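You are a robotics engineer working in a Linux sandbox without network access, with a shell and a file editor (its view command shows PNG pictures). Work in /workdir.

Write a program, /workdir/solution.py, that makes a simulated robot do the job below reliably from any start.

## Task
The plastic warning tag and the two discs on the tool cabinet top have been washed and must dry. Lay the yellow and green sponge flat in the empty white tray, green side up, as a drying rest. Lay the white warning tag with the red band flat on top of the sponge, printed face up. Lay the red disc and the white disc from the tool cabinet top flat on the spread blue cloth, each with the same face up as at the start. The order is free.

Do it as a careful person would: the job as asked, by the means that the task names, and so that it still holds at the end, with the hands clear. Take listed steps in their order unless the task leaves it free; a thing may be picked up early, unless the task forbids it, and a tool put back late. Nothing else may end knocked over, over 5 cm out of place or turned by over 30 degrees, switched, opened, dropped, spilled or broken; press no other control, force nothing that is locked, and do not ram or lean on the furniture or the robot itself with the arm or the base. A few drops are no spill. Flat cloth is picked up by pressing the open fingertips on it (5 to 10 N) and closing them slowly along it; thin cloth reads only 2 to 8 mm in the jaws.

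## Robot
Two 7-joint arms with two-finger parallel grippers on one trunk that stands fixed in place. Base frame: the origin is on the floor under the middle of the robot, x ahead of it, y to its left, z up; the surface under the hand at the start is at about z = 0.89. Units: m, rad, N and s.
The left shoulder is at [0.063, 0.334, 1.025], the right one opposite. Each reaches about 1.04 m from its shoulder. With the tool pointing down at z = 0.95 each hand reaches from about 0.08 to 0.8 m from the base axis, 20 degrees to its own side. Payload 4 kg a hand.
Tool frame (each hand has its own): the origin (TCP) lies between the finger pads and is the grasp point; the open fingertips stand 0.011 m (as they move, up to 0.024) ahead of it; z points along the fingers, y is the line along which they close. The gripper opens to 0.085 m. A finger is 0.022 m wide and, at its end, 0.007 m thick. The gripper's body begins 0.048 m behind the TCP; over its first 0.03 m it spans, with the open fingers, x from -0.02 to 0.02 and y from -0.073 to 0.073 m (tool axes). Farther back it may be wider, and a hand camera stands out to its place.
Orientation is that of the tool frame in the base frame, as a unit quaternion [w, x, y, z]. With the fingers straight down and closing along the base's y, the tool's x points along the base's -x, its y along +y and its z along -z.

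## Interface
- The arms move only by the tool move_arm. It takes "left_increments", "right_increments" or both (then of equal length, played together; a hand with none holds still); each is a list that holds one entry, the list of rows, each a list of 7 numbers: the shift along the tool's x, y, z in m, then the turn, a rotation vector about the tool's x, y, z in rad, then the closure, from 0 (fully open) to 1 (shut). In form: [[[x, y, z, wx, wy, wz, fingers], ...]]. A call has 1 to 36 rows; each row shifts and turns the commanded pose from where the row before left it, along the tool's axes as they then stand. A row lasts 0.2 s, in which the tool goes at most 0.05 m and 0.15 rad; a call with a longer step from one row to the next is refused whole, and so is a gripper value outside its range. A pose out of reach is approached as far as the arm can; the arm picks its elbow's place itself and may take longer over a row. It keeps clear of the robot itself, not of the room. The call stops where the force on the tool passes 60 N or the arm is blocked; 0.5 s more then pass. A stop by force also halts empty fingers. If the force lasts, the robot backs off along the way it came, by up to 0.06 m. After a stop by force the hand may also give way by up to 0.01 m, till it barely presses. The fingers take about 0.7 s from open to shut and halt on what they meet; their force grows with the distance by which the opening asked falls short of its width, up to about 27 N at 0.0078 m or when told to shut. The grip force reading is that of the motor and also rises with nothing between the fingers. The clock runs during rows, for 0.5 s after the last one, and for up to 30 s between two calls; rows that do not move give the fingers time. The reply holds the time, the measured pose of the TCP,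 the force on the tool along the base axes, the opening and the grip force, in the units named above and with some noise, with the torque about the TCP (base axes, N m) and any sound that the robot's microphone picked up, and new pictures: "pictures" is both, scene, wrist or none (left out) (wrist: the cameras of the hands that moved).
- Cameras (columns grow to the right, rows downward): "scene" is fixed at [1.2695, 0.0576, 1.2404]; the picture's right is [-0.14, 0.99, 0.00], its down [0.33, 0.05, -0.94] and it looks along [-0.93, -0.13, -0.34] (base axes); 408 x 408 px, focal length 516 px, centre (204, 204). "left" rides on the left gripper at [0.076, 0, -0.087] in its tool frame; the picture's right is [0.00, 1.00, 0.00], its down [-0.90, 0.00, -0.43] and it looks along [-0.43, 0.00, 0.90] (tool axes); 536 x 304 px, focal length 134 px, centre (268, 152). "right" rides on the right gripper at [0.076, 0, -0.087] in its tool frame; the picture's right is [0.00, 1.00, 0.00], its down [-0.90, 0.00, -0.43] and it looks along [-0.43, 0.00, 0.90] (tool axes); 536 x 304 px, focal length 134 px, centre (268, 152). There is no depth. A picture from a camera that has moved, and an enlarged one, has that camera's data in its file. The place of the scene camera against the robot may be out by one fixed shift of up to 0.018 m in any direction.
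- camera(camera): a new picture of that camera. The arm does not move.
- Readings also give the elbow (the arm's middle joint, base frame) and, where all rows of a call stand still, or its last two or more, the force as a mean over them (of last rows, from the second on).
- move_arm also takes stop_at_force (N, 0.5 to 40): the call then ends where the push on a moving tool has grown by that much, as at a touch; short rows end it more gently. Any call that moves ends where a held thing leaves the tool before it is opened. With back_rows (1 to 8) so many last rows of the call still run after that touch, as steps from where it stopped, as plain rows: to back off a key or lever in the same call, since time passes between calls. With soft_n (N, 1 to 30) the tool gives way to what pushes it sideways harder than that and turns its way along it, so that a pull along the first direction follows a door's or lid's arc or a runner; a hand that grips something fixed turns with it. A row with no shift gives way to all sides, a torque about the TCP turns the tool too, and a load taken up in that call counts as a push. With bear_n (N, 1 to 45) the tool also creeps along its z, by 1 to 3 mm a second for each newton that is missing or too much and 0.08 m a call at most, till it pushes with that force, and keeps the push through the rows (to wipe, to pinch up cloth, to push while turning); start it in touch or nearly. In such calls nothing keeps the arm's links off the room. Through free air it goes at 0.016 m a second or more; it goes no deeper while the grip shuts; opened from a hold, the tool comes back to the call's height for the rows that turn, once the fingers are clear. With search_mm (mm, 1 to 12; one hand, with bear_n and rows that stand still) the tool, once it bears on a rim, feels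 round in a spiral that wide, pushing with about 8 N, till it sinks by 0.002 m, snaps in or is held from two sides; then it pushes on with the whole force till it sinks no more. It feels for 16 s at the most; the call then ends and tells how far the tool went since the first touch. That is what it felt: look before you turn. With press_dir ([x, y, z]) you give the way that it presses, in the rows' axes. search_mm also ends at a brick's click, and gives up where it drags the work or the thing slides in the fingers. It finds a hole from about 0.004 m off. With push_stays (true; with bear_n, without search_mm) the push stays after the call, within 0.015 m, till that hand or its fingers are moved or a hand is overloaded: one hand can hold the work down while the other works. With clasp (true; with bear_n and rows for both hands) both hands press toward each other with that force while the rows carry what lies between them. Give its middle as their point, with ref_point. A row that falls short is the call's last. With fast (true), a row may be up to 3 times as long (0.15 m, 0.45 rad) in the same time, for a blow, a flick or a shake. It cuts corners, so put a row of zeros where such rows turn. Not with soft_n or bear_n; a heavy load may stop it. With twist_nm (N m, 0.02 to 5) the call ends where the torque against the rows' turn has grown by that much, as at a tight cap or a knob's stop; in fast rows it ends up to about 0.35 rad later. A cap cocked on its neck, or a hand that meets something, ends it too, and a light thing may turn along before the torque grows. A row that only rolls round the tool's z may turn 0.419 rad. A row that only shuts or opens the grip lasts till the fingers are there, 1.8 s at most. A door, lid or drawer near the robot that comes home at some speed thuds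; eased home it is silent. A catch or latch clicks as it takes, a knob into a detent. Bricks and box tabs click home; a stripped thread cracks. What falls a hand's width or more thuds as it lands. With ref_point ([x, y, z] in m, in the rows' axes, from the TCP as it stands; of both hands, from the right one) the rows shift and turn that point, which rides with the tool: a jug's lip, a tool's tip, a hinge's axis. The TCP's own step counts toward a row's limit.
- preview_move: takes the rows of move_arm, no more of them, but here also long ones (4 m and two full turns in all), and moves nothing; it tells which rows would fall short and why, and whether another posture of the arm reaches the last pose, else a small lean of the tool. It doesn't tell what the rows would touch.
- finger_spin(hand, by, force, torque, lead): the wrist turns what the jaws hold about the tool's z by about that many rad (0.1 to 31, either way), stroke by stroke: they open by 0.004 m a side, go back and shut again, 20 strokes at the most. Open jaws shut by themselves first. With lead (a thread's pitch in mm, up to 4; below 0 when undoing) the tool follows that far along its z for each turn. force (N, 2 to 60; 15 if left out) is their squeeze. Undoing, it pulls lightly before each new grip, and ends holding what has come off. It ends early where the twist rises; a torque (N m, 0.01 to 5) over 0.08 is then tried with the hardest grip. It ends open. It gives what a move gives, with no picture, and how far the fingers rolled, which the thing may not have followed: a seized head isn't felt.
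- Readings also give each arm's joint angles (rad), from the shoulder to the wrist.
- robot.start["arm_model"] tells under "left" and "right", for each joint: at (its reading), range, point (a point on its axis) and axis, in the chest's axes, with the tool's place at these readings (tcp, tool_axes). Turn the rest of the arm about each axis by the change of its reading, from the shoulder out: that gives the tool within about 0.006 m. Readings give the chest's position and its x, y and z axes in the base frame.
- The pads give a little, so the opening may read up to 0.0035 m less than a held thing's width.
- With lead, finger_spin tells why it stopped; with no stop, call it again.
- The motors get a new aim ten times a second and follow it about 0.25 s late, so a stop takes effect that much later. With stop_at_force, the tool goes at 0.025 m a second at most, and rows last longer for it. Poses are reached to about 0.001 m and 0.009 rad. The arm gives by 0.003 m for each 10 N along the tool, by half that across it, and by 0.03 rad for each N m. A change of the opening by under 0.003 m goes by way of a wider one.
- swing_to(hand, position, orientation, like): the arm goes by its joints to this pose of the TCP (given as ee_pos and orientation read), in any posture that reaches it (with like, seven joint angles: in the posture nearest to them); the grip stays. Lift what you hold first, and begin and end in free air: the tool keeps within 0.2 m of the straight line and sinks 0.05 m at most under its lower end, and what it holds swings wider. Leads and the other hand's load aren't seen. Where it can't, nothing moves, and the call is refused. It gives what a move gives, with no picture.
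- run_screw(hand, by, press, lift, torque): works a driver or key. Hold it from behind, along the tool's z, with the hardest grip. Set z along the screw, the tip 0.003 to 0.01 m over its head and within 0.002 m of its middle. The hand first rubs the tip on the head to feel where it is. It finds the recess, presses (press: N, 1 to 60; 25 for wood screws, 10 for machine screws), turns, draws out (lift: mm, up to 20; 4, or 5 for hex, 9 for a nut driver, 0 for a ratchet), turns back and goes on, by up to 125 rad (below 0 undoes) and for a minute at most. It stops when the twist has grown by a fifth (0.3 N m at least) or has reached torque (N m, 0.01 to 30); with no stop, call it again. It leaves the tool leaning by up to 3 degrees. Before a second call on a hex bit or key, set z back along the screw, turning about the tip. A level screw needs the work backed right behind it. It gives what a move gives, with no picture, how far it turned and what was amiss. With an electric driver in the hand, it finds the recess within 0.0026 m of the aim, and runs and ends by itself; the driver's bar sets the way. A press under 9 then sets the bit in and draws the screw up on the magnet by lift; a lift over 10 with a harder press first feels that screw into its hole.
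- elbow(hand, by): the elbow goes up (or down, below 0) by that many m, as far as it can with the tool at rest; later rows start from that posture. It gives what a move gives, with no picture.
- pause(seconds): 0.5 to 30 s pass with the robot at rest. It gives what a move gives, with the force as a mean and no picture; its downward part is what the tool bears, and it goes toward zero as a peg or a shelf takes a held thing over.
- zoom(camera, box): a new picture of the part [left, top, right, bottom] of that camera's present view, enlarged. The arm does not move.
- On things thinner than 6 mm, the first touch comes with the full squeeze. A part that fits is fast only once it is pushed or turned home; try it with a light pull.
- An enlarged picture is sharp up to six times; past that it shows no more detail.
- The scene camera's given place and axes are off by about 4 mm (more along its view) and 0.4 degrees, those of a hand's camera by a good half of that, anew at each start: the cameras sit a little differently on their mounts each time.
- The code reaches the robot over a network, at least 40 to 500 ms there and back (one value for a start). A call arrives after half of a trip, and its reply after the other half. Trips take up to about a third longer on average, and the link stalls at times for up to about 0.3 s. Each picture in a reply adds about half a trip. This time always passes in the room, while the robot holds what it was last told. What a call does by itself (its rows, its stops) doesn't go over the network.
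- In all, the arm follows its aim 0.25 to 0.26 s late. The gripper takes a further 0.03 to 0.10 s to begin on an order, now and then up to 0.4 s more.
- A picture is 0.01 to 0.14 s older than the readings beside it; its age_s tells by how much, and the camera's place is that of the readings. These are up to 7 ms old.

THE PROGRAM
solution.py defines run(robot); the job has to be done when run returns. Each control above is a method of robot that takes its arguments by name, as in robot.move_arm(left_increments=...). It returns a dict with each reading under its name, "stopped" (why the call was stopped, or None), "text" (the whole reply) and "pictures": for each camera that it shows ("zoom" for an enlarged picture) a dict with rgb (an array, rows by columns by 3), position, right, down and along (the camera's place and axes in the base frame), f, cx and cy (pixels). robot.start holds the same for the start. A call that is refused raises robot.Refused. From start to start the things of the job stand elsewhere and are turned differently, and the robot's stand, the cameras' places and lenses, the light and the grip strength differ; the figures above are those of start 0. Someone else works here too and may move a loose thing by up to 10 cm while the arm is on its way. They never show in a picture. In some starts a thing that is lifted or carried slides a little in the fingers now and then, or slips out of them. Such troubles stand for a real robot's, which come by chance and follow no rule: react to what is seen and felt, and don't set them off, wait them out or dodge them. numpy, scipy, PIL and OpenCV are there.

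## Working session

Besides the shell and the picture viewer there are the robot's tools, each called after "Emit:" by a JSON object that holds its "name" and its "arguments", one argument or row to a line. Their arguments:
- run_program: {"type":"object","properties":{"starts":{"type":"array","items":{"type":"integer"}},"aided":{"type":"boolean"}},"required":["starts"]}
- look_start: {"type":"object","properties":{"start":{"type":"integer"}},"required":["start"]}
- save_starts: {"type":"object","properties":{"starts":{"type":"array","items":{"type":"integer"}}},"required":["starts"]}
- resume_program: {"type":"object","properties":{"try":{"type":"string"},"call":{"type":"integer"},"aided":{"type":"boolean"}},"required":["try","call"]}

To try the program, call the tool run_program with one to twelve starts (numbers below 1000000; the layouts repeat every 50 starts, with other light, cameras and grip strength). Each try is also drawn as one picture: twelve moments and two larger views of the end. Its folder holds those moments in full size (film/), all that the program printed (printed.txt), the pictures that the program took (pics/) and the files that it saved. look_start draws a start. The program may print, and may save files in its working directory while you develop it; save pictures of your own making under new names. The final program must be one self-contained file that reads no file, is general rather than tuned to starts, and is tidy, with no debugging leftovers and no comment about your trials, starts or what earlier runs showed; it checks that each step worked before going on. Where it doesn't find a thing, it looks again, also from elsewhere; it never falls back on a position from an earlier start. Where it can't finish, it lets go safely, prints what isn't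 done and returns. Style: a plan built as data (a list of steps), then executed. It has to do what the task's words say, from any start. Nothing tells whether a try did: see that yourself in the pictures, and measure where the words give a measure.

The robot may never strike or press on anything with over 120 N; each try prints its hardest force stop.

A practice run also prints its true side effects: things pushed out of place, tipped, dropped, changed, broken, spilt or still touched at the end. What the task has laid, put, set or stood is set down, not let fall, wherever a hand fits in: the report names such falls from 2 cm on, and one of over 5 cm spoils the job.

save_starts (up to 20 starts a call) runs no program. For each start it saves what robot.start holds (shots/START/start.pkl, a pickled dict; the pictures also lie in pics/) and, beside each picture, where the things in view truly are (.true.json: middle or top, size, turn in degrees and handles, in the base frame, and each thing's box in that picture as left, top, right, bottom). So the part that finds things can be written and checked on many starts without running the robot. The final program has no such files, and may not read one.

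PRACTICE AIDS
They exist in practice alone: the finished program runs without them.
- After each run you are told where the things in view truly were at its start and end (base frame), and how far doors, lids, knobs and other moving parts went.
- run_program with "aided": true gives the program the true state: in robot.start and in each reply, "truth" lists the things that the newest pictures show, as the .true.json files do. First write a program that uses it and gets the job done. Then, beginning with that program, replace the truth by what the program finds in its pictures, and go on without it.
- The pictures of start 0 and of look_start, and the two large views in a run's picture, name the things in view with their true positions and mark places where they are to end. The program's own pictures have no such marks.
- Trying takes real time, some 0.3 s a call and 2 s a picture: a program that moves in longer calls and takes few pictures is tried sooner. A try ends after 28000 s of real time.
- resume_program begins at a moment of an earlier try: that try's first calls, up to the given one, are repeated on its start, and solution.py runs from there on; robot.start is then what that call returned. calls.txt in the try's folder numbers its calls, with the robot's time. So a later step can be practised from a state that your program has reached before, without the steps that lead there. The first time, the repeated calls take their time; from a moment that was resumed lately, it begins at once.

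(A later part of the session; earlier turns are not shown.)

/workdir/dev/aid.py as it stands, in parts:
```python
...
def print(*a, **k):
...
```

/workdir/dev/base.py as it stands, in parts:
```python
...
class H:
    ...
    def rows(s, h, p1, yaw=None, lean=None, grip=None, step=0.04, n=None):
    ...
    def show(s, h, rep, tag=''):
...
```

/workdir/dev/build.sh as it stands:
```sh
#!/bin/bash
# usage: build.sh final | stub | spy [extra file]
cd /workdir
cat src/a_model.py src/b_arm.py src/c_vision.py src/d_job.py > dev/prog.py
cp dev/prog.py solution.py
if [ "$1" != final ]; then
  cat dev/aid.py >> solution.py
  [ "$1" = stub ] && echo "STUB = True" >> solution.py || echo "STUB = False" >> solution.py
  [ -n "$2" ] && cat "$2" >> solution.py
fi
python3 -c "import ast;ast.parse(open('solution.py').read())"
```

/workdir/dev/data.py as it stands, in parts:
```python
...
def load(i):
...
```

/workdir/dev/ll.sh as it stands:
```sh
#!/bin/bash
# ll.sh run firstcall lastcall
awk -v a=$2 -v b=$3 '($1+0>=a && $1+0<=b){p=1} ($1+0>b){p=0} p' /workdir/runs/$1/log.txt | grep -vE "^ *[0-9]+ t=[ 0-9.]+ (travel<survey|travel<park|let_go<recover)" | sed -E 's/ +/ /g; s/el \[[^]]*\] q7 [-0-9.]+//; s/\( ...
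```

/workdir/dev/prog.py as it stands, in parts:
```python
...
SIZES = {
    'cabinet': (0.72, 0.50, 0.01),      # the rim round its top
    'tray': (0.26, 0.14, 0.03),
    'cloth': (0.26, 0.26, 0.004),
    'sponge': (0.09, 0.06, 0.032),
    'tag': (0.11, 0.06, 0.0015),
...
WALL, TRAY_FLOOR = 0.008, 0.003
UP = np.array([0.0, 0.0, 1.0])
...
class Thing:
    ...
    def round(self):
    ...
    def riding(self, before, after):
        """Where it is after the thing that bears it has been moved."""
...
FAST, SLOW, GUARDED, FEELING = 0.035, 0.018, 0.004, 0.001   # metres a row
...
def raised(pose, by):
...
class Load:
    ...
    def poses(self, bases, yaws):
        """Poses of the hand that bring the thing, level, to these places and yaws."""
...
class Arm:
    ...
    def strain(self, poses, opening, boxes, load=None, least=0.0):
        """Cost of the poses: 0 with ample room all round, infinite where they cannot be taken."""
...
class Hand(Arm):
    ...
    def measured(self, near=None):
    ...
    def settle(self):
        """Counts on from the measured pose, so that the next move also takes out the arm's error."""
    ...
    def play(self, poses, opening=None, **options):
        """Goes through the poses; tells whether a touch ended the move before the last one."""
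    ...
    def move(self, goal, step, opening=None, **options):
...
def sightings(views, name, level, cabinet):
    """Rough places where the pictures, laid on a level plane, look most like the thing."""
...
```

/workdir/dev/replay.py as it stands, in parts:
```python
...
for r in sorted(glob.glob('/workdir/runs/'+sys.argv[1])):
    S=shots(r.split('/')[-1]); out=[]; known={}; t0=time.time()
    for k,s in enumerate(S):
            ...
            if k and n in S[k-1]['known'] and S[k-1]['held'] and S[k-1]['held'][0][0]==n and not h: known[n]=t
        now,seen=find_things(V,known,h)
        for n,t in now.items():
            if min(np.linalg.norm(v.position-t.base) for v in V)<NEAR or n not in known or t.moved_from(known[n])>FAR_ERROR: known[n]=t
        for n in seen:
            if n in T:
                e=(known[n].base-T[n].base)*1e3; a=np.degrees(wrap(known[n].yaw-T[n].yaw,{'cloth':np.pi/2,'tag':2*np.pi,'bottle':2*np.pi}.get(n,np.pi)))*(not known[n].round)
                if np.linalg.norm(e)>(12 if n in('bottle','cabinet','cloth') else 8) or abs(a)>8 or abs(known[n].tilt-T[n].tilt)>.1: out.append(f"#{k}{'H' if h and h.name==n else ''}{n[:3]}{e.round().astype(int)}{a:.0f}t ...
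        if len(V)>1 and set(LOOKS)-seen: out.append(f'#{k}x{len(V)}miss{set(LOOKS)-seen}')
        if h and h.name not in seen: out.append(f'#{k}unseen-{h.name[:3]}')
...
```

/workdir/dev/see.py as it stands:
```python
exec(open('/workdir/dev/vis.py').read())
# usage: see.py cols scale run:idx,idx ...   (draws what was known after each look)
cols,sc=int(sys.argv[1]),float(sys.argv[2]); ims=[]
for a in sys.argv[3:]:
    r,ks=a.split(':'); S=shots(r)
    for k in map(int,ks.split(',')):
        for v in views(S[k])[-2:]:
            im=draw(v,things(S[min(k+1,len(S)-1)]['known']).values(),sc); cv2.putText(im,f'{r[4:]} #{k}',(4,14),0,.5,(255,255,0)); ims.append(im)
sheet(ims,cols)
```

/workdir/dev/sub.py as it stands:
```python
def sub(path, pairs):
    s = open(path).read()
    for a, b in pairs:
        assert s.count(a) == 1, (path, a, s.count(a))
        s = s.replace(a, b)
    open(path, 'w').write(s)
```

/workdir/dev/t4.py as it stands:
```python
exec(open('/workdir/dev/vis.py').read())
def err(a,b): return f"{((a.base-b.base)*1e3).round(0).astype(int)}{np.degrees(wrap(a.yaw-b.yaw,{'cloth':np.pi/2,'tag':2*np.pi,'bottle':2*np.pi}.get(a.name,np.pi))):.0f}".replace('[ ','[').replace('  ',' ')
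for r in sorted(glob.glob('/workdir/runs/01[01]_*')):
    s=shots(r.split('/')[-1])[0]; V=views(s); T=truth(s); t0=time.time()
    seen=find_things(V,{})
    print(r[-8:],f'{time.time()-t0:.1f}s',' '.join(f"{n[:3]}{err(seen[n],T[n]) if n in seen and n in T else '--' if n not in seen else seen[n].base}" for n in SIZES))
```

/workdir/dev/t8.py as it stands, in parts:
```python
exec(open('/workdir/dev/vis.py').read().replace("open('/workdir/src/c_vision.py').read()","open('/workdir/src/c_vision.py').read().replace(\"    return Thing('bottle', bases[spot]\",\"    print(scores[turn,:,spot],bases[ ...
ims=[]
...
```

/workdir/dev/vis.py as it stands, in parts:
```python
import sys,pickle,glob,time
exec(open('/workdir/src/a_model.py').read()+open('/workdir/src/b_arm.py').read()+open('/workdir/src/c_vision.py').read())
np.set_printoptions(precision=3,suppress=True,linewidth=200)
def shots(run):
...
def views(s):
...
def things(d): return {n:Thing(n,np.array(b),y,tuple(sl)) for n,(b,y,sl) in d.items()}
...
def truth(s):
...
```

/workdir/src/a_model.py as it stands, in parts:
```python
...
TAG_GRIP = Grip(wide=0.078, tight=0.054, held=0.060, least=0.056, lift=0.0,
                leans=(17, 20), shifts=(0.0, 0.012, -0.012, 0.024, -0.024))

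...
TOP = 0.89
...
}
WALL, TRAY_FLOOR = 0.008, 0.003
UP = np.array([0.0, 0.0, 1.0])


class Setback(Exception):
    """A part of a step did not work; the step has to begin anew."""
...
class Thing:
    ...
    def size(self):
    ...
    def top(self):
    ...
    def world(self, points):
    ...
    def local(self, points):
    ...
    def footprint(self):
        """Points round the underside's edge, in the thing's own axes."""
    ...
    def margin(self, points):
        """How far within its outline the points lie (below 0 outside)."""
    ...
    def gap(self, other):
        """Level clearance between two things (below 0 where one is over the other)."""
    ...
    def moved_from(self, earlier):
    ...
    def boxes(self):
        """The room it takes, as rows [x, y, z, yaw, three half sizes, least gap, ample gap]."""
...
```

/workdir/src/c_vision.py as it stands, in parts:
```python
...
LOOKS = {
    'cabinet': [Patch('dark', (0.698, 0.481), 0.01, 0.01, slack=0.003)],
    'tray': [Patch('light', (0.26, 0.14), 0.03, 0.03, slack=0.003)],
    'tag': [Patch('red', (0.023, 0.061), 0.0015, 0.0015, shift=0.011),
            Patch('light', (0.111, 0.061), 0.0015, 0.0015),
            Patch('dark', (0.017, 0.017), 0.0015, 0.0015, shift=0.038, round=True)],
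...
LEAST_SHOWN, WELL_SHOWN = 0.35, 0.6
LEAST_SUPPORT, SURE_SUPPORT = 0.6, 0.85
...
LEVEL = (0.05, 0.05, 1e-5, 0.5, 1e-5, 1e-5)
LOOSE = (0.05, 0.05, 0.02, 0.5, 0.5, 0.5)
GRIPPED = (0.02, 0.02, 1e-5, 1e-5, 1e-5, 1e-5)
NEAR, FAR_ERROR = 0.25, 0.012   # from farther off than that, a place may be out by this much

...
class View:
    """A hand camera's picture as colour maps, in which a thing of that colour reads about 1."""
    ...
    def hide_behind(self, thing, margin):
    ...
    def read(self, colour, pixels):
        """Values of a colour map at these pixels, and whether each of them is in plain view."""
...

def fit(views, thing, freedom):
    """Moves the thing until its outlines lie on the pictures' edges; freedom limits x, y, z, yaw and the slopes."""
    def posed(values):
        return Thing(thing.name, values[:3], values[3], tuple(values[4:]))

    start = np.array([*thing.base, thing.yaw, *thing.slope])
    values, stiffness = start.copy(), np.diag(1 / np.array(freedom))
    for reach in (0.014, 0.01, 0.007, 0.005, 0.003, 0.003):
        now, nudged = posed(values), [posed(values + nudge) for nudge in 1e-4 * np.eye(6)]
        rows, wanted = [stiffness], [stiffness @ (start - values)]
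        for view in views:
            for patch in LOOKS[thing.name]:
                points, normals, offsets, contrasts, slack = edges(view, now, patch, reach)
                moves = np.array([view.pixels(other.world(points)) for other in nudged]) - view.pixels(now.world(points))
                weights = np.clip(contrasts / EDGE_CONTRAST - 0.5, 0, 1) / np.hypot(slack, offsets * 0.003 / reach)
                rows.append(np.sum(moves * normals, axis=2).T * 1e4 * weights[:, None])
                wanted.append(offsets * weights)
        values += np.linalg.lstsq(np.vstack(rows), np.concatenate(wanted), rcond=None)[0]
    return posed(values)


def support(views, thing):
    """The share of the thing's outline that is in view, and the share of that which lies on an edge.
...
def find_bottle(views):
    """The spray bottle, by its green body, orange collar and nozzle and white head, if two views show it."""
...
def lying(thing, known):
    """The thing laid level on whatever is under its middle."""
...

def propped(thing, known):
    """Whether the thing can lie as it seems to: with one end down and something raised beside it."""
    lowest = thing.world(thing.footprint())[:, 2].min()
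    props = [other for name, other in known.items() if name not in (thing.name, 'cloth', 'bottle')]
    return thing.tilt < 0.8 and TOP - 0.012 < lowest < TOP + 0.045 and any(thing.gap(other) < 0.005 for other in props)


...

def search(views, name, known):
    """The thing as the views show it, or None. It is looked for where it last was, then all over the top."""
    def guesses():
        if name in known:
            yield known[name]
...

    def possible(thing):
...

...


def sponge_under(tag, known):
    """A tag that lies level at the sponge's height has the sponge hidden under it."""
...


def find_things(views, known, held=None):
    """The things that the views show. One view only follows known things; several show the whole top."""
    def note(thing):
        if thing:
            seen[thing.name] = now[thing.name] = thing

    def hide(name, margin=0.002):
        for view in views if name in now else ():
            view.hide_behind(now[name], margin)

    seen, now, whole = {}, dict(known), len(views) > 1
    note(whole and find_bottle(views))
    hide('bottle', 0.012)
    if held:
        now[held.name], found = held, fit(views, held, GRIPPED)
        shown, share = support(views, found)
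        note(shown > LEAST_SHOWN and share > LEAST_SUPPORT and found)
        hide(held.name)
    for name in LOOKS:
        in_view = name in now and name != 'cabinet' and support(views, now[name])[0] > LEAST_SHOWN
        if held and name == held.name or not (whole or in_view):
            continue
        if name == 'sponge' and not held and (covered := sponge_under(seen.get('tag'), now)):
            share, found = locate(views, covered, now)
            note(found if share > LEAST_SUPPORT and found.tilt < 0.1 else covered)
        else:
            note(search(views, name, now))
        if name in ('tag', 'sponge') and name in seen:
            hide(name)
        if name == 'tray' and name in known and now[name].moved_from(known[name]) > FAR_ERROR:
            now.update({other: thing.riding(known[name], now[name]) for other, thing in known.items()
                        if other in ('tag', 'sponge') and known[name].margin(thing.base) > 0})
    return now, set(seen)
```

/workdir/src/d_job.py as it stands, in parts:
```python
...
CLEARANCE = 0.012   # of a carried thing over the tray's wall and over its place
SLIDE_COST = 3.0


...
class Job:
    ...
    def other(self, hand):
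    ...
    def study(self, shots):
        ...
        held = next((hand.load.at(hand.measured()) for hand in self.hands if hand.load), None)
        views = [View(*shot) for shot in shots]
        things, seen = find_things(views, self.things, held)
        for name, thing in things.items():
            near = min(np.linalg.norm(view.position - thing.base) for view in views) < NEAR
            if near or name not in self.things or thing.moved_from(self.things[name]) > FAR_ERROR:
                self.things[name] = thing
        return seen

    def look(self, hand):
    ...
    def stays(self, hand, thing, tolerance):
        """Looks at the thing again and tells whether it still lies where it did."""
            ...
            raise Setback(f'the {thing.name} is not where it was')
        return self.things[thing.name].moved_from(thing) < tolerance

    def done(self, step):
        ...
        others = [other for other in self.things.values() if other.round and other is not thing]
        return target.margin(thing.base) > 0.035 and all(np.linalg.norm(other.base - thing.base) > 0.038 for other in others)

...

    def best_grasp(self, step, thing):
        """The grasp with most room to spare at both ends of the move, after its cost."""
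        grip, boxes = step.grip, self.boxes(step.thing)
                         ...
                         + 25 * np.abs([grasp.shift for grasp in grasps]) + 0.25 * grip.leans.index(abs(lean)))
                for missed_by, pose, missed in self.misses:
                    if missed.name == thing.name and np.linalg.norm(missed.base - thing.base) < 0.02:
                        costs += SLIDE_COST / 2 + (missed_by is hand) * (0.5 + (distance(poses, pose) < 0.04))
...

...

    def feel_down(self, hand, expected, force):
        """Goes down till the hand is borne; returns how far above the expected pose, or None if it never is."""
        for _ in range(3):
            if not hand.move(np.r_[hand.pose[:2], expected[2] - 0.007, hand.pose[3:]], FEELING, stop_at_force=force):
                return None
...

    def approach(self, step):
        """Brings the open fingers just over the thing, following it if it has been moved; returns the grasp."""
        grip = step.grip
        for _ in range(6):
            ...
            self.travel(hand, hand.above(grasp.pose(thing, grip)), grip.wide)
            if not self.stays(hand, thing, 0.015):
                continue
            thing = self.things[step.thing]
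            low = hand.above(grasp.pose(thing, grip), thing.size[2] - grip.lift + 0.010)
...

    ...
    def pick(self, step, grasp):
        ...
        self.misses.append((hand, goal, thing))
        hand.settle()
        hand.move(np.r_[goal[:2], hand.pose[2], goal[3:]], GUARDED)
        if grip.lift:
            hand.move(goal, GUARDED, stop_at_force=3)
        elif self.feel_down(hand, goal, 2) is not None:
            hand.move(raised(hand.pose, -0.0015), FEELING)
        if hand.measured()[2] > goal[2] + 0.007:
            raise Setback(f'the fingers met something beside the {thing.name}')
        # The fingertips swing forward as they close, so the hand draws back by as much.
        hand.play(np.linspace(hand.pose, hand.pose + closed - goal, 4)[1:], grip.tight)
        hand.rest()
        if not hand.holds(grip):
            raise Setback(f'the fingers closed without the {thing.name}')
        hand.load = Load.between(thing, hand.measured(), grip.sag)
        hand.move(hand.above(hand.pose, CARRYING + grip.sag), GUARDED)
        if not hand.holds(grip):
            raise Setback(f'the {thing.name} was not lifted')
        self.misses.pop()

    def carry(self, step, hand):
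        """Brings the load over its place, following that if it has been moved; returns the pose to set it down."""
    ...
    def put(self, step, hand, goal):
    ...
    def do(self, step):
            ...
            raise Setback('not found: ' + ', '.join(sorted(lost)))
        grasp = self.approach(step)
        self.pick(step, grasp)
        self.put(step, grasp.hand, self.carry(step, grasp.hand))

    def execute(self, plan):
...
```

```bash
cd /workdir && python3 - <<'EOF'
exec(open('dev/sub.py').read())
sub('src/a_model.py', [
("leans=(17, 20), shifts=(0.0, 0.012, -0.012, 0.024, -0.024))", "leans=(17, 20), shifts=(0.0, 0.012, -0.012, 0.024, -0.024, 0.036, -0.036))"),
])
s=open('src/c_vision.py').read()
a=s.index("def propped("); b=s.index("def search(")
s=s[:a]+'''def propped_fits(views, guess, known):
    """Fits for a thing that lies aslant: a disc on the cloth's edge, the tag or sponge on something raised."""
    if guess.round:
        if 'cloth' in known and abs(known['cloth'].margin(guess.base)) < CLOTH_BORDER:
            yield fit(views, guess, LOOSE)
    elif guess.name in ('tag', 'sponge'):
        props = [other for name, other in known.items() if name not in (guess.name, 'cloth', 'bottle')]
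        for pitch, grounded in ((0.0, False), (0.0, True), (0.4, True), (-0.4, True)):
            thing = fit(views, replace(guess, slope=(guess.slope[0] + pitch, guess.slope[1])), LOOSE, grounded)
            if (thing.tilt < (0.9 if grounded else 0.2) and TOP - 0.005 < thing.base[2] < TOP + 0.045
                    and any(thing.gap(other) < 0.005 for other in props)):
                yield thing


def locate(views, guess, known):
    """Support and pose of the best fit near the guess: lying level or, if that fits badly, propped up."""
    def rated(thing, doubt=0.0):
        shown, share = support(views, thing)
        expected = thing.name in known and thing.moved_from(known[thing.name]) < 0.02
        return (share - doubt) * (shown > (LEAST_SHOWN if expected or thing.size[0] > 0.2 else WELL_SHOWN)), thing

    fits = [rated(fit(views, lying(fit(views, guess, LEVEL), known), LEVEL))]
    if fits[0][0] < SURE_SUPPORT:
        for thing in propped_fits(views, guess, known):
            fits += [rated(fit(views, lying(thing, known), LEVEL)), rated(thing, 0.1)]
    return max(fits, key=lambda rating: rating[0])


'''+s[b:]
open('src/c_vision.py','w').write(s)
sub('src/c_vision.py', [
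('''def fit(views, thing, freedom):
    """Moves the thing until its outlines lie on the pictures' edges; freedom limits x, y, z, yaw and the slopes."""
''','''def fit(views, thing, freedom, grounded=False):
    """Moves the thing until its outlines lie on the pictures' edges; grounded keeps its lower end on the top."""
'''),
('''        rows, wanted = [stiffness], [stiffness @ (start - values)]
''','''        rows, wanted = [stiffness], [stiffness @ (start - values)]
        if grounded:
            foot = min(now.footprint(), key=lambda point: now.world(point)[2])
            rows.append([[(other.world(foot) - now.world(foot))[2] * 1e4 / 3e-4 for other in nudged]])
            wanted.append([(TOP + TRAY_FLOOR / 2 - now.world(foot)[2]) / 3e-4])
'''),
('''        if name == 'sponge' and not held and (covered := sponge_under(seen.get('tag'), now)):
            share, found = locate(views, covered, now)
            note(found if share > LEAST_SUPPORT and found.tilt < 0.1 else covered)
        else:
            note(search(views, name, now))
''','''        found = search(views, name, now)
        if name == 'sponge' and not held and (covered := sponge_under(seen.get('tag'), now)):
            found = found if found and found.tilt < 0.1 and found.gap(seen['tag']) < 0 else covered
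        note(found)
'''),
])
sub('src/a_model.py', [
("WALL, TRAY_FLOOR = 0.008, 0.003\n", "WALL, TRAY_FLOOR = 0.008, 0.003\nCLOTH_BORDER = 0.03     # a disc with its middle nearer than this to the cloth's edge may hang over it\n"),
])
sub('src/d_job.py', [
('''        return self.things[thing.name].moved_from(thing) < tolerance
''','''        now = self.things[thing.name]
        return now.moved_from(thing) < tolerance + 0.02 * min(now.tilt, thing.tilt)
'''),
("return target.margin(thing.base) > 0.035 and all(np.linalg.norm(other.base - thing.base) > 0.038 for other in others)",
 "apart = all(np.linalg.norm(other.base - thing.base) > 0.038 for other in others)\n        return apart and target.margin(thing.base) > CLOTH_BORDER"),
('''                for missed_by, pose, missed in self.misses:
''','''                costs += self.awkwardness(step, thing, hand, closed)
                for missed_by, pose, missed in self.misses:
'''),
('''    def best_grasp(self, step, thing):
''','''    def awkwardness(self, step, thing, hand, poses):
        """Further cost of closing the fingers at these poses on a thin thing that does not lie on the bare top."""
        cloth = self.things.get('cloth')
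        if thing.round and cloth and abs(cloth.margin(thing.base)) < CLOTH_BORDER:
            # Closing along the cloth's edge, both fingers meet the disc at the same height.
            outward = cloth.yaw + np.pi / 2 * np.abs(cloth.local(thing.base)[:2]).argmax()
            return 1.5 * np.abs(np.sin(poses[:, 3] - outward))
        if thing.name == 'tag' and thing.base[2] > TOP + 0.01:
            # The fingers reach below a raised tag and must not catch the sponge or the tray with it.
            return np.minimum(hand.strain(raised(poses, -UNDER_TAG), step.grip.tight, self.boxes('tag')), 2.5)
        return 0.0

    def best_grasp(self, step, thing):
'''),
("SLIDE_COST = 3.0\n", "UNDER_TAG = 0.004   # how far the fingertips go below a tag that has nothing under its edges\nSLIDE_COST = 3.0\n"),
("def feel_down(self, hand, expected, force):", "def feel_down(self, hand, expected, force, beyond=0.007):"),
("expected[2] - 0.007, hand.pose[3:]]", "expected[2] - beyond, hand.pose[3:]]"),
('''        if grip.lift:
            hand.move(goal, GUARDED, stop_at_force=3)
        elif self.feel_down(hand, goal, 2) is not None:
            hand.move(raised(hand.pose, -0.0015), FEELING)
        if hand.measured()[2] > goal[2] + 0.007:
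            raise Setback(f'the fingers met something beside the {thing.name}')
        # The fingertips swing forward as they close, so the hand draws back by as much.
        hand.play(np.linspace(hand.pose, hand.pose + closed - goal, 4)[1:], grip.tight)
''','''        if grip.lift:
            borne = hand.move(goal, GUARDED, stop_at_force=3)
        else:
            borne = self.feel_down(hand, goal, 2, UNDER_TAG if thing.base[2] > TOP + 0.01 else 0.007) is not None
        if hand.measured()[2] > goal[2] + 0.008:
            raise Setback(f'the fingers met something beside the {thing.name}')
        # The fingertips swing forward as they close, so the hand draws back by as much.
        drawn_back = hand.pose + closed - goal
        if thing.round and thing.gap(self.things['cloth']) < 0:
            # It does so first and a little more where the fingertips would gather up the cloth.
            drawn_back = raised(drawn_back, 0.001)
            hand.move(drawn_back, FEELING)
        elif borne and not grip.lift:
            drawn_back = raised(drawn_back, -0.0015)
            hand.move(raised(hand.pose, -0.0015), FEELING)
        hand.play(np.linspace(hand.pose, drawn_back, 4)[1:], grip.tight)
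'''),
])
EOF
sed -i 's/abs(known\[n\].tilt-T\[n\].tilt)>.1:/abs(known[n].tilt-T[n].tilt)>.1 and T[n].tilt<3:/' dev/replay.py; python3 dev/replay.py '013_*' | cut -c1-1500
```

```text
013_start2 67 65s #8red[-2  9 -1]-0t0/1 #11Hred[ 0 -5 -7]-0t0/19 #15whi[ 1  0 -6]-0t0/14 #18whi[ 1  0 -6]0t0/14 #21whi[ 1  0 -6]0t0/14 #25spo[  2  -2 -20]3t0/0 #25whi[ 1  0 -6]0t0/14 #26spo[-6  0  0]1t22/0 #27spo[-6  0  0]1t23/0 #28spo[-6  0  1]0t23/0 #29spo[-11  -1   6]-0t41/0 #29whi[ 1  0 -6]0t0/14 #30spo[-9 -2  1]-0t33/0 #31spo[-9 -2  2]-0t33/0 #36whi[ 1  0 -6]0t0/14 #39whi[ 1  0 -6]0t0/14 #41whi[ 1  0 -6]0t0/14 #44whi[ 1  0 -6]0t0/14 #47whi[ 1  0 -6]0t0/14 #50whi[ 1  0 -6]0t0/14 #53whi[ 1  0 -6]0t0/14 #54whi[-9 -2  4]0t11/14 #56whi[-9 -2  4]0t11/14 #56tra[  1 -10   0]-0t0/0 #56Htag[ 38  -7 -15]-5t0/1 #59whi[10  1 -6]0t0/14 #60whi[ 2 -1 -6]0t0/14 #62unseen-whi #63unseen-whi #64unseen-whi
013_start3 87 61s #10Hred[ 1 -8 -6]-0t0/7 #10clo[-1 33  0]-3t0/0 #11Hred[ 0 -8 -7]-0t0/6 #24spo[-7  1  5]0t26/0 #25spo[-8 -2  3]-0t23/0 #26spo[-8 -2  3]-0t22/0 #27spo[-9 -2  6]-1t37/0 #28spo[-10  -1   4]-1t35/0 #29spo[-10  -1   4]-1t35/0 #30spo[-10  -1   4]-0t34/0 #31spo[-10  -1   4]-1t35/0 #32spo[-10  -1   4]-1t35/0 #33spo[-10  -1   4]-0t34/0 #34spo[-10  -1   4]-0t34/0 #35spo[-10   0   3]-0t35/0 #36spo[-10   1   4]-0t35/0 #37spo[-10   1   4]-0t35/0 #38spo[-11   1   4]-0t34/0 #39spo[-10   0   4]-0t35/0 #40spo[-10   1   4]-0t35/0 #41spo[-10   1   4]-0t35/0 #42spo[-10   1   4]-0t35/0 #43spo[-10   1   4]-0t34/0 #44spo[-10   0   4]-0t35/0 #45spo[-10   1   4]-0t34/0 #46spo[-11   1   4]-0t35/0 #47spo[-11   0   4]-1t35/0 #48spo[-10   1   4]-0t35/0 #49spo[-11   0   4]-1t35/0 #50spo[-11   0   4]-1t35/0 #51spo[-10   0   4]-0t35/0 #52spo[-10   1   3]-0t34/0 #53spo[-10   1   4]-0t34/0 #54spo[-11   1   4]-0t35/0 #55spo[-11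   0   3]-0t35/0 #56spo[-10   1   4]-0t34/0 #57spo[-10   1   4]0t35/0 #58spo[-10   1   4]0t35/0 #59spo[-10   1   4]-0t35/0 #60spo[-10   1   4]-0t35/0 #61spo[-10   0   4]-0t36/0 #62spo[-10   1   4]-0t35/0 #63spo[-10   1   4]-0t36/0 #64spo[-10   1   4]-0t35/0 #65spo[-10   1   4]-0t35/0 #66spo[-10   1   4]-0t35/0 #67spo[-10   1   4]-0t34/0 #68spo[-10   1   4]-0t35/0 #69spo[-10   1   4]-0t35/0 #70spo[-10   0   4]-0t35/0 #71spo[-10   1   4]-0t35/0 #72spo[-10   1   4]-0t35/0 #73spo[-10   1   4]-0t36/0 #74spo[-10   1   4]-0t35/0 #75spo[-10   0   4]-0t35/0 #76spo[-11   1   4]-0t
013_start5 51 37s #11Hred[ 1 -2 -7]-0t0/6 #21Hwhi[ 1 -3 -8]-0t0/10 #26spo[-9 -3 -4]-2t31/0 #27spo[-11  -1  -2]-1t30/0 #28spo[-11  -1  -2]-1t29/0 #29spo[ 6 -3 -5]0t23/0 #30spo[ 5 -1 -1]-0t23/0 #31spo[ 5  0 -2]-1t23/0 #32unseen-spo #38tag[  0   1 -20]-1t0/21 #42tag[  1   2 -17]-2t0/18 #46Htag[-1  5 -8]0t0/1 #47Htag[-7  0 -8]0t0/1 #48Htag[-5  0 -6]0t0/4
013_start7 49 49s #1bot[ 0 -4  0]10t0/0 #4red[-2 -2 -3]-0t0/10 #5red[-3 -3 -3]-0t0/10 #6red[-3 -4 -3]-0t0/10 #10Hred[ -3  -7 -10]-0t0/10 #20red[  4 -13  -1]0t0/0 #20whi[ 3 -8 -1]-0t0/0 #21spo[  0  -3 -23]3t0/0 #21whi[ 3 -8 -1]-0t0/0 #21red[  4 -13  -1]0t0/0 #22spo[-8  2  2]0t30/0 #23spo[-8  2  4]0t32/0 #24spo[-8  2  3]0t31/0 #25spo[ 3 -3  0]1t23/0 #25whi[ 3 -8 -1]-0t0/0 #26spo[4 2 0]0t21/0 #27spo[4 2 0]0t21/0 #28unseen-spo #32Htag[-5 -8 15]-1t0/0 #33whi[ 4 -9 -1]-0t0/0 #33red[  4 -14  -1]-0t0/0 #33Htag[ 5 -5 16]-1t0/0 #34whi[ 4 -9 -1]-0t0/0 #37whi[ 4 -9 -1]-0t0/0 #37tag[-3 -2  7]-1t22/18 #40unseen-tag #45clo[  6 -13   0]-1t0/0 #45unseen-tag #46Htag[-13   1  -3]-0t0/1 #48spo[23  1 -1]-0t0/0
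```

```bash
cd /workdir && dev/ll.sh 013_start2 262 296; python3 dev/see.py 3 1.0 013_start2:53,54,55,56,57,58,59,62
```

```text
262 look#51 x1 4.3s /[0. 0.]t180 tag[-2 0 -1]0 /[0. -0.]t14
263 approach r n=11 [0.652 -0.04 0.922 4.693 0.001] F [0.7 0.9 -0.2] w 0.0604 g 0.0  
264 look#52 x1 0.2s 
>>> setback: the white disc is not where it was
270 look#53 x2 1.5s /[0. 0.]t180 spo[-1 -1 -1]-0 tag[-2 0 -1]0 tra[0 -1 0]-0 /[0. -0.]t14
272 travel<approach r n=13 [0.432 -0.071 1. 6.238 0.289] F [0. 0.4 -0.2] w 0.0783 g 0.1  
273 look#54 x1 0.4s /[0. 0.]t180 spo[-2 0 -1]-0 tag[-1 0 -1]0 tra[0 0 0]0 /[0. -0.]t14
274 approach r n=12 [0.436 -0.069 0.953 6.237 0.295] F [-0.1 -0.3 -0.7] w 0.0783 g 0.2  
275 look#55 x1 0.2s spo[-2 0 -1]-0 tag[0 0 -1]0 tra[0 0 0]0
276 pick r n= 1 [0.436 -0.07 0.953 6.228 0.301] F [-1.3 0.1 -0.1] w 0.0783 g 0.0  
277 feel_down<pick r n=19 [0.436 -0.071 0.935 6.226 0.301] F [-0.7 0.9 0.8] w 0.0783 g 0.1  
278 pick r n= 3 [0.434 -0.071 0.94 6.227 0.303] F [0. 0.5 -0.9] w 0.0608 g 22.1  
279 pick r n= 3 [0.434 -0.071 0.94 6.227 0.303] F [0.3 -0. -0.2] w 0.0608 g 21.7  
280 pick r n= 4 [0.434 -0.07 0.956 6.227 0.303] F [0.5 0.2 -0.8] w 0.0608 g 21.8  
281 travel<carry r n= 4 [0.398 -0.074 0.953 6.269 0.305] F [-0.1 0.3 -0.3] w 0.0608 g 21.5  
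282 look#56 x1 0.5s /[0. 0.]t180 tag[38 -7 -15]-5 tra[1 -10 0]-0
283 look#57 x1 0.2s tag[1 0 -2]-3 tra[-1 -1 0]-0
284 carry r n= 3 [0.398 -0.074 0.953 6.269 0.305] F [-0.2 -0. -0.1] w 0.0608 g 22.2  
285 travel<carry r n= 2 [0.398 -0.086 0.951 6.269 0.305] F [-0.9 -0.2 -0.2] w 0.0608 g 21.7  
286 look#58 x1 0.2s tag[1 -1 -2]-3 tra[-1 -1 0]-0
287 carry r n= 3 [0.398 -0.086 0.951 6.269 0.305] F [-0.1 0. -0.2] w 0.0608 g 21.6  
288 put r n= 1 [0.399 -0.087 0.951 6.269 0.305] F [-0.3 0.2 -0.5] w 0.0608 g 22.1  
289 put r n= 1 [0.399 -0.087 0.947 6.271 0.305] F [-0.1 -0.5 0.5] w 0.0608 g 21.9  
290 feel_down<put r n=15 [0.399 -0.086 0.942 6.27 0.305] F [-0.9 -1.3 0.8] w 0.0608 g 20.8  row 8 FORCE
291 put r n= 2 [0.399 -0.087 0.943 6.27 0.305] F [1.2 0.1 0.6] w 0.0608 g 21.4  
292 let_go<put r n= 3 [0.399 -0.087 0.943 6.269 0.305] F [-0. -0.2 0.2] w 0.0777 g 0.1  
293 let_go<put r n= 4 [0.399 -0.087 1.004 6.27 0.305] F [-0.2 0.8 0. ] w 0.0777 g 0.0  
294 look#59 x1 0.2s /[0. 0.]t180 tag[-1 1 -1]0 tra[-1 -1 0]-0 /[0. -0.]t14
296 travel<approach r n= 9 [0.654 -0.039 0.969 6.008 0.006] F [0.6 -0.8 -0.7] w 0.0599 g 0.0  
```

View /workdir/pics/o.png

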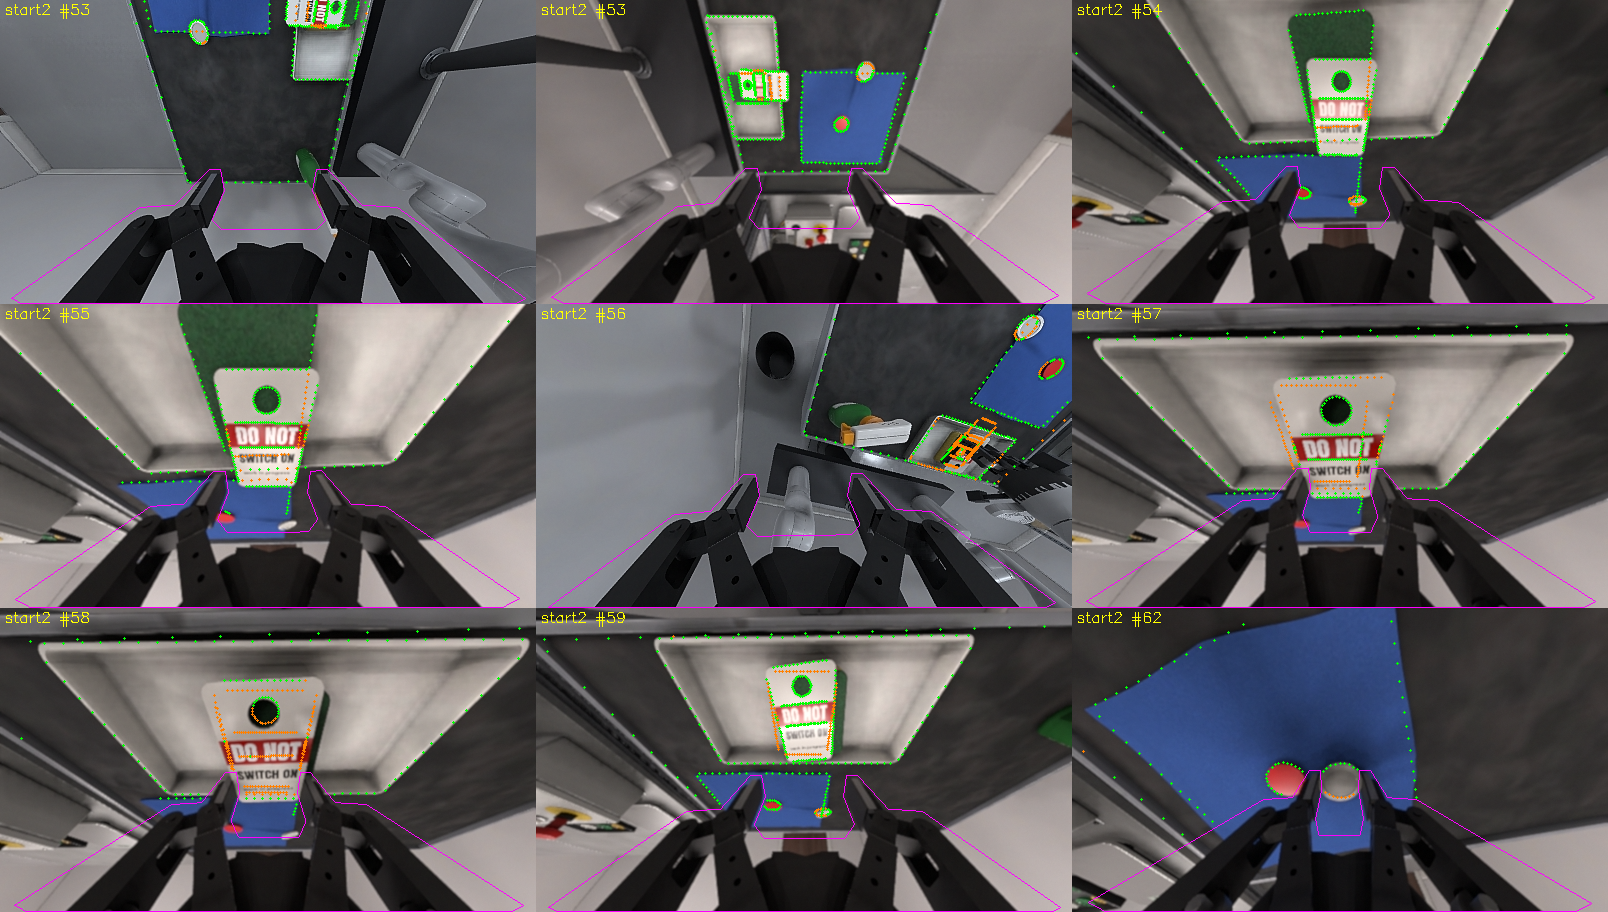

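```bash
cd /workdir && python3 - <<'EOF'
exec(open('dev/sub.py').read())
s=open('src/c_vision.py').read()
s=s[:s.index("def find_things(")]+'''def find_things(views, known, held=None):
    """Brings the known things up to date and returns the names of those that the views show.

    One view only follows known things; several show the whole top.
    """
    def note(thing):
        seen.add(thing.name)
        before = known.get(thing.name)
        near = min(np.linalg.norm(view.position - thing.base) for view in views) < NEAR
        if near or not before or thing.moved_from(before) > FAR_ERROR:
            if before and thing.name == 'tray':
                known.update({name: other.riding(before, thing) for name, other in known.items()
                              if name in ('tag', 'sponge') and before.margin(other.base) > 0})
            known[thing.name] = thing

    def hide(thing, margin=0.002):
        for view in views:
            view.hide_behind(thing, margin)

    seen, whole = set(), len(views) > 1
    if whole and (bottle := find_bottle(views)):
        note(bottle)
    if 'bottle' in known:
        hide(known['bottle'], 0.012)
    if held:
        found = fit(views, held, GRIPPED)
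        shown, share = support(views, found)
        if shown > LEAST_SHOWN and share > LEAST_SUPPORT:
            held = found
            seen.add(held.name)
        hide(held)
    for name in LOOKS:
        if held and name == held.name:
            known[name] = held
        elif whole or name in known and name != 'cabinet' and support(views, known[name])[0] > LEAST_SHOWN:
            found = search(views, name, known)
            if name == 'sponge' and 'tag' in seen and not held:
                found = sponge_under(known['tag'], found, known)
            if found:
                note(found)
                if name in ('tag', 'sponge'):
                    hide(found)
    return seen
'''
a=s.index("def sponge_under("); b=s.index("def find_things(")
s=s[:a]+'''def sponge_under(tag, found, known):
    """A tag that lies level at the sponge's height has the sponge under it, whether that was found or is hidden."""
    if tag.tilt > 0.1 or abs(tag.base[2] - TOP - TRAY_FLOOR - SIZES['sponge'][2]) > 0.008:
        return found
    for sponge in (found, known.get('sponge')):
        if sponge and sponge.tilt < 0.1 and sponge.gap(tag) < 0 and (sponge is found or sponge.margin(tag.base) > 0):
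            return sponge
    return lying(Thing('sponge', tag.base, tag.yaw), known)


'''+s[b:]
open('src/c_vision.py','w').write(s)
sub('src/c_vision.py', [
("NEAR, FAR_ERROR = 0.25, 0.012 ", "NEAR, FAR_ERROR = 0.25, 0.02  "),
('''        expected = thing.name in known and thing.moved_from(known[thing.name]) < 0.02
''','''        expected = thing.name in known and thing.moved_from(known[thing.name]) < FAR_ERROR
        doubt += 0.25 * through_wall(thing, known)
'''),
('''def propped_fits(''','''def through_wall(thing, known):
    """Whether the tag or sponge, lying low, would be partly in the tray and partly outside."""
    if thing.name not in ('tag', 'sponge') or 'tray' not in known or thing.tilt or thing.base[2] > TOP + 0.01:
        return False
    margins = known['tray'].margin(thing.world(thing.footprint()))
    return margins.min() < -0.002 and margins.max() > WALL + 0.002


def propped_fits('''),
])
sub('src/d_job.py', [
('''        views = [View(*shot) for shot in shots]
        things, seen = find_things(views, self.things, held)
        for name, thing in things.items():
            near = min(np.linalg.norm(view.position - thing.base) for view in views) < NEAR
            if near or name not in self.things or thing.moved_from(self.things[name]) > FAR_ERROR:
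                self.things[name] = thing
        return seen
''','''        return find_things([View(*shot) for shot in shots], self.things, held)
'''),
('''        """Brings the open fingers just over the thing, following it if it has been moved; returns the grasp."""
''','''        """Brings the open fingers just over the thing, following it if it has been moved.

        Returns the grasp, or None if the thing turns out to lie where it should.
        """
'''),
('''            if not self.stays(hand, thing, 0.015):
                continue
''','''            stayed = self.stays(hand, thing, 0.015)
            if self.done(step):
                return None
            if not stayed:
                continue
'''),
('''        grasp = self.approach(step)
        self.pick(step, grasp)
        self.put(step, grasp.hand, self.carry(step, grasp.hand))
''','''        if grasp := self.approach(step):
            self.pick(step, grasp)
            self.put(step, grasp.hand, self.carry(step, grasp.hand))
'''),
('''            hand.settle()
            if hand.load and hand.read('gripper_force') > 1.5:
                hand.move(raised(hand.pose, -0.08), FEELING, stop_at_force=2)
''','''            hand.settle()
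            if hand.load:
                self.things.pop(hand.load.name, None)
                if hand.read('gripper_force') > 1.5:
                    hand.move(raised(hand.pose, -0.08), FEELING, stop_at_force=2)
'''),
])
sub('dev/replay.py', [
("""        now,seen=find_things(V,known,h)
        for n,t in now.items():
            if min(np.linalg.norm(v.position-t.base) for v in V)<NEAR or n not in known or t.moved_from(known[n])>FAR_ERROR: known[n]=t
""","""        for n in set(known)-set(s['known']): known.pop(n)
        seen=find_things(V,known,h)
"""),
("            if n in T:\n","            if n in T and last.get(n) is not known[n]:\n"),
("        if len(V)>1 and set","        last=dict(known)\n        if len(V)>1 and set"),
("out=[]; known={};","out=[]; known={}; last={};"),
("if np.linalg.norm(e)>(12","if n=='sponge' and known[n].tilt: e=(known[n].world([0,0,.016])-T[n].base-.016*UP)*1e3\n                if np.linalg.norm(e)>(12"),
("abs(known[n].tilt-T[n].tilt)>.1 and T[n].tilt<3:","abs(known[n].tilt-T[n].tilt)>.1 and T[n].tilt<3 and n!='sponge':"),
])
EOF
sed -i 's/seen=find_things(V,{})/seen={}; find_things(V,seen)/' dev/t4.py
python3 dev/replay.py '013_*' | cut -c1-900 & python3 dev/replay.py '012_*' | cut -c1-900; wait
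```

```text
012_start0 28 11s #15Hspo[ 5 -6  3]-0t0/0 #16Hspo[ 7 -6  5]1t1/0
012_start14 35 22s #3spo[-8  4  0]-1t0/0 #12unseen-spo #13unseen-spo #14unseen-spo #15Hspo[ 7 -5  0]4t31/0 #19unseen-tag #21tag[ -1  -7 -16]1t0/16 #25unseen-tag #26Htag[ 8 -4 -4]0t2/2 #27Htag[ 7 -3 -4]0t2/1
012_start28 26 9s #1bot[ 8 -4  0]10t0/0 #16unseen-spo
012_start32 23 9s #18unseen-tag
012_start6 27 9s #22unseen-tag
012_start8 38 15s #27Hspo[ 2 -8  3]1t0/0 #28unseen-spo
013_start2 67 43s #11Hred[ 0 -5 -7]-0t0/19 #12red[14 -9 10]-0t0/180 #15whi[ 1  0 -6]-0t0/14 #25spo[  2  -2 -20]3t0/0 #45whi[ 0 -1 -2]0t0/14 #48whi[ 0 -1 -2]0t0/14 #51whi[ 0 -1 -2]0t0/14 #56Htag[-1 -8 -2]-3t0/1 #60whi[ 0  0 -2]0t0/14 #62unseen-whi #63unseen-whi #64unseen-whi
013_start3 87 40s #10clo[-1 33  0]-3t0/0 #10Hred[ 1 -8 -6]-0t0/7 #11Hred[ 0 -8 -7]-0t0/6
013_start5 51 36s #11Hred[ 1 -2 -7]-0t0/6 #21Hwhi[ 1 -3 -8]-0t0/10 #32unseen-spo #38tag[  0   1 -20]-1t0/21 #42tag[  1   2 -17]-2t0/18 #46Htag[-1  5 -8]0t0/1 #47Htag[-7  0 -8]0t0/1 #48Htag[-5  0 -6]0t0/4
013_start7 49 41s #1bot[ 0 -4  0]10t0/0 #4red[-2 -2 -3]-0t0/10 #5red[-3 -3 -3]-0t0/10 #6red[-3 -4 -3]-0t0/10 #10Hred[ -3  -7 -10]-0t0/10 #20whi[ 3 -8 -1]-0t0/0 #20red[  4 -13  -1]0t0/0 #21spo[  0  -3 -23]3t0/0 #28unseen-spo #32Htag[-5 -8 15]-1t0/0 #33Htag[ 5 -5 16]-1t0/0 #33whi[ 4 -9 -1]-0t0/0 #33red[  4 -14  -1]-0t0/0 #34tag[ 5 -5 16]-1t0/0 #37tag[-3 -2  7]-1t22/18 #40unseen-tag #45unseen-tag
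```

```bash
cd /workdir && cat > dev/t9.py <<'EOF'
exec(open('/workdir/dev/vis.py').read())
for a in sys.argv[1:]:
    r,k,n=a.split(':'); s=shots(r)[int(k)]; V=views(s); T=truth(s); K=things(s['known']); K.pop(n,None)
    print(a,'truth',T[n].base,np.degrees(T[n].tilt))
    for g in list(sightings(V,n,TOP,K.get('cabinet')))[:1]+list(sightings(V,n,TOP+.018,K.get('cabinet')))[:1]:
        l=fit(V,lying(fit(V,g,LEVEL),K),LEVEL); m=K['tray'].margin(l.world(l.footprint()))
        print('  level',l.base,np.round(support(V,l),2),through_wall(l,K),m.min().round(3),m.max().round(3))
        for t in propped_fits(V,g,K): print('    ',t.base,np.degrees(t.slope).round(),np.round(support(V,t),2))
EOF
python3 dev/t9.py 013_start2:25:sponge 013_start7:21:sponge 013_start5:38:tag 013_start5:42:tag 013_start2:12:'red disc'
```

```text
013_start2:25:sponge truth [ 0.477 -0.072  0.91 ] 0.0
  level [ 0.479 -0.074  0.89 ] [1.52 0.89] False -0.077 0.019
     [ 0.47  -0.072  0.911] [-25.   1.] [1.49 1.  ]
     [ 0.476 -0.067  0.901] [-5. 11.] [1.49 0.98]
     [ 0.47  -0.072  0.911] [-26.   1.] [1.49 1.  ]
  level [ 0.479 -0.074  0.89 ] [1.52 0.89] False -0.077 0.019
     [ 0.47  -0.072  0.911] [-25.   1.] [1.49 1.  ]
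     [ 0.479 -0.066  0.899] [ 1. 14.] [1.5  0.95]
     [ 0.47  -0.072  0.911] [-26.   1.] [1.49 1.  ]
013_start7:21:sponge truth [ 0.477 -0.113  0.913] 0.0
  level [ 0.477 -0.116  0.89 ] [1.   0.92] False -0.068 0.025
     [ 0.487 -0.117  0.912] [21. -9.] [1. 1.]
     [ 0.487 -0.118  0.913] [ 22. -10.] [1. 1.]
     [ 0.466 -0.115  0.916] [-31.  -3.] [1. 1.]
  level [ 0.477 -0.116  0.89 ] [1.   0.92] False -0.068 0.025
     [ 0.487 -0.118  0.913] [ 22. -10.] [1. 1.]
     [ 0.487 -0.118  0.914] [ 22. -10.] [1. 1.]
     [ 0.466 -0.115  0.917] [-32.  -3.] [1. 1.]
013_start5:38:tag truth [0.507 0.023 0.91 ] 21.0
  level [0.507 0.024 0.89 ] [2.   0.92] False -0.084 0.027
     [0.507 0.023 0.903] [15.  5.] [2.   0.98]
     [0.507 0.023 0.903] [15.  5.] [2.   0.98]
     [0.507 0.023 0.903] [14. -3.] [2.   0.98]
  level [0.507 0.024 0.89 ] [2.   0.92] False -0.084 0.027
     [0.507 0.023 0.903] [15.  5.] [2.   0.98]
     [0.507 0.023 0.903] [15.  5.] [2.   0.98]
     [0.507 0.023 0.902] [14.  5.] [2.   0.98]
013_start5:42:tag truth [0.523 0.04  0.907] 18.0
  level [0.524 0.042 0.89 ] [2.   0.95] False -0.098 0.014
     [0.523 0.04  0.9  ] [12.  4.] [2.   0.98]
     [0.523 0.04  0.9  ] [12.  4.] [2.   0.98]
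     [0.523 0.04  0.9  ] [11. -3.] [2.   0.98]
  level [0.524 0.042 0.89 ] [2.   0.95] False -0.098 0.014
     [0.523 0.04  0.9  ] [12.  4.] [2.   0.98]
     [0.523 0.04  0.9  ] [12.  4.] [2.   0.98]
     [0.523 0.04  0.9  ] [12.  4.] [2.   0.98]
013_start2:12:red disc truth [ 0.609 -0.165  0.895] 180.0
  level [ 0.609 -0.165  0.894] [1. 1.] False -0.182 -0.142
  level [ 0.609 -0.165  0.894] [1. 1.] False -0.182 -0.142
```

```bash
cd /workdir && python3 - <<'EOF'
exec(open('dev/sub.py').read())
sub('src/c_vision.py', [
("or 'tray' not in known or thing.tilt or thing.base[2] > TOP + 0.01:", "or 'tray' not in known or thing.base[2] > TOP + 0.006:"),
('''        for pitch, grounded in ((0.0, False), (0.0, True), (0.4, True), (-0.4, True)):
            thing = fit(views, replace(guess, slope=(guess.slope[0] + pitch, guess.slope[1])), LOOSE, grounded)
''','''        for slope, grounded in ((guess.slope, True), ((0.45, 0), True), ((-0.45, 0), True), ((0, 0), False)):
            thing = fit(views, replace(guess, slope=slope), LOOSE, grounded)
'''),
('''        expected = thing.name in known and thing.moved_from(known[thing.name]) < FAR_ERROR
        doubt += 0.25 * through_wall(thing, known)
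''','''        expected = thing.name in known and thing.moved_from(known[thing.name]) < FAR_ERROR
        doubt += 0.2 * through_wall(thing, known)
'''),
])
EOF
python3 dev/replay.py '013_start[27]' | cut -c1-900 & python3 dev/replay.py '013_start[35]' | cut -c1-900; wait; dev/build.sh spy dev/drops.py
```

```text
013_start3 87 42s #10Hred[ 1 -8 -6]-0t0/7 #10clo[-1 33  0]-3t0/0 #11Hred[ 0 -8 -7]-0t0/6
013_start5 51 31s #11Hred[ 1 -2 -7]-0t0/6 #21Hwhi[ 1 -3 -8]-0t0/10 #32unseen-spo #42tag[ 0  0 -9]-0t8/18 #46Htag[-1  5 -8]0t0/1 #47Htag[-7  0 -8]0t0/1 #48Htag[-5  0 -6]0t0/4
013_start2 67 48s #11Hred[ 0 -5 -7]-0t0/19 #12red[14 -9 10]-0t0/180 #15whi[ 1  0 -6]-0t0/14 #45whi[ 0 -1 -2]0t0/14 #48whi[ 0 -1 -2]0t0/14 #51whi[ 0 -1 -2]0t0/14 #56Htag[-1 -8 -2]-3t0/1 #60whi[ 0  0 -2]0t0/14 #62unseen-whi #63unseen-whi #64unseen-whi
013_start7 49 46s #1bot[ 0 -4  0]10t0/0 #4red[-2 -2 -3]-0t0/10 #5red[-3 -3 -3]-0t0/10 #6red[-3 -4 -3]-0t0/10 #10Hred[ -3  -7 -10]-0t0/10 #20whi[ 3 -8 -1]-0t0/0 #20red[  4 -13  -1]0t0/0 #28unseen-spo #32Htag[-5 -8 15]-1t0/0 #33red[  4 -14  -1]-0t0/0 #33Htag[ 5 -5 16]-1t0/0 #33whi[ 4 -9 -1]-0t0/0 #34tag[ 5 -5 16]-1t0/0 #37tag[-3 -2  7]-1t22/18 #40unseen-tag #45unseen-tag
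```

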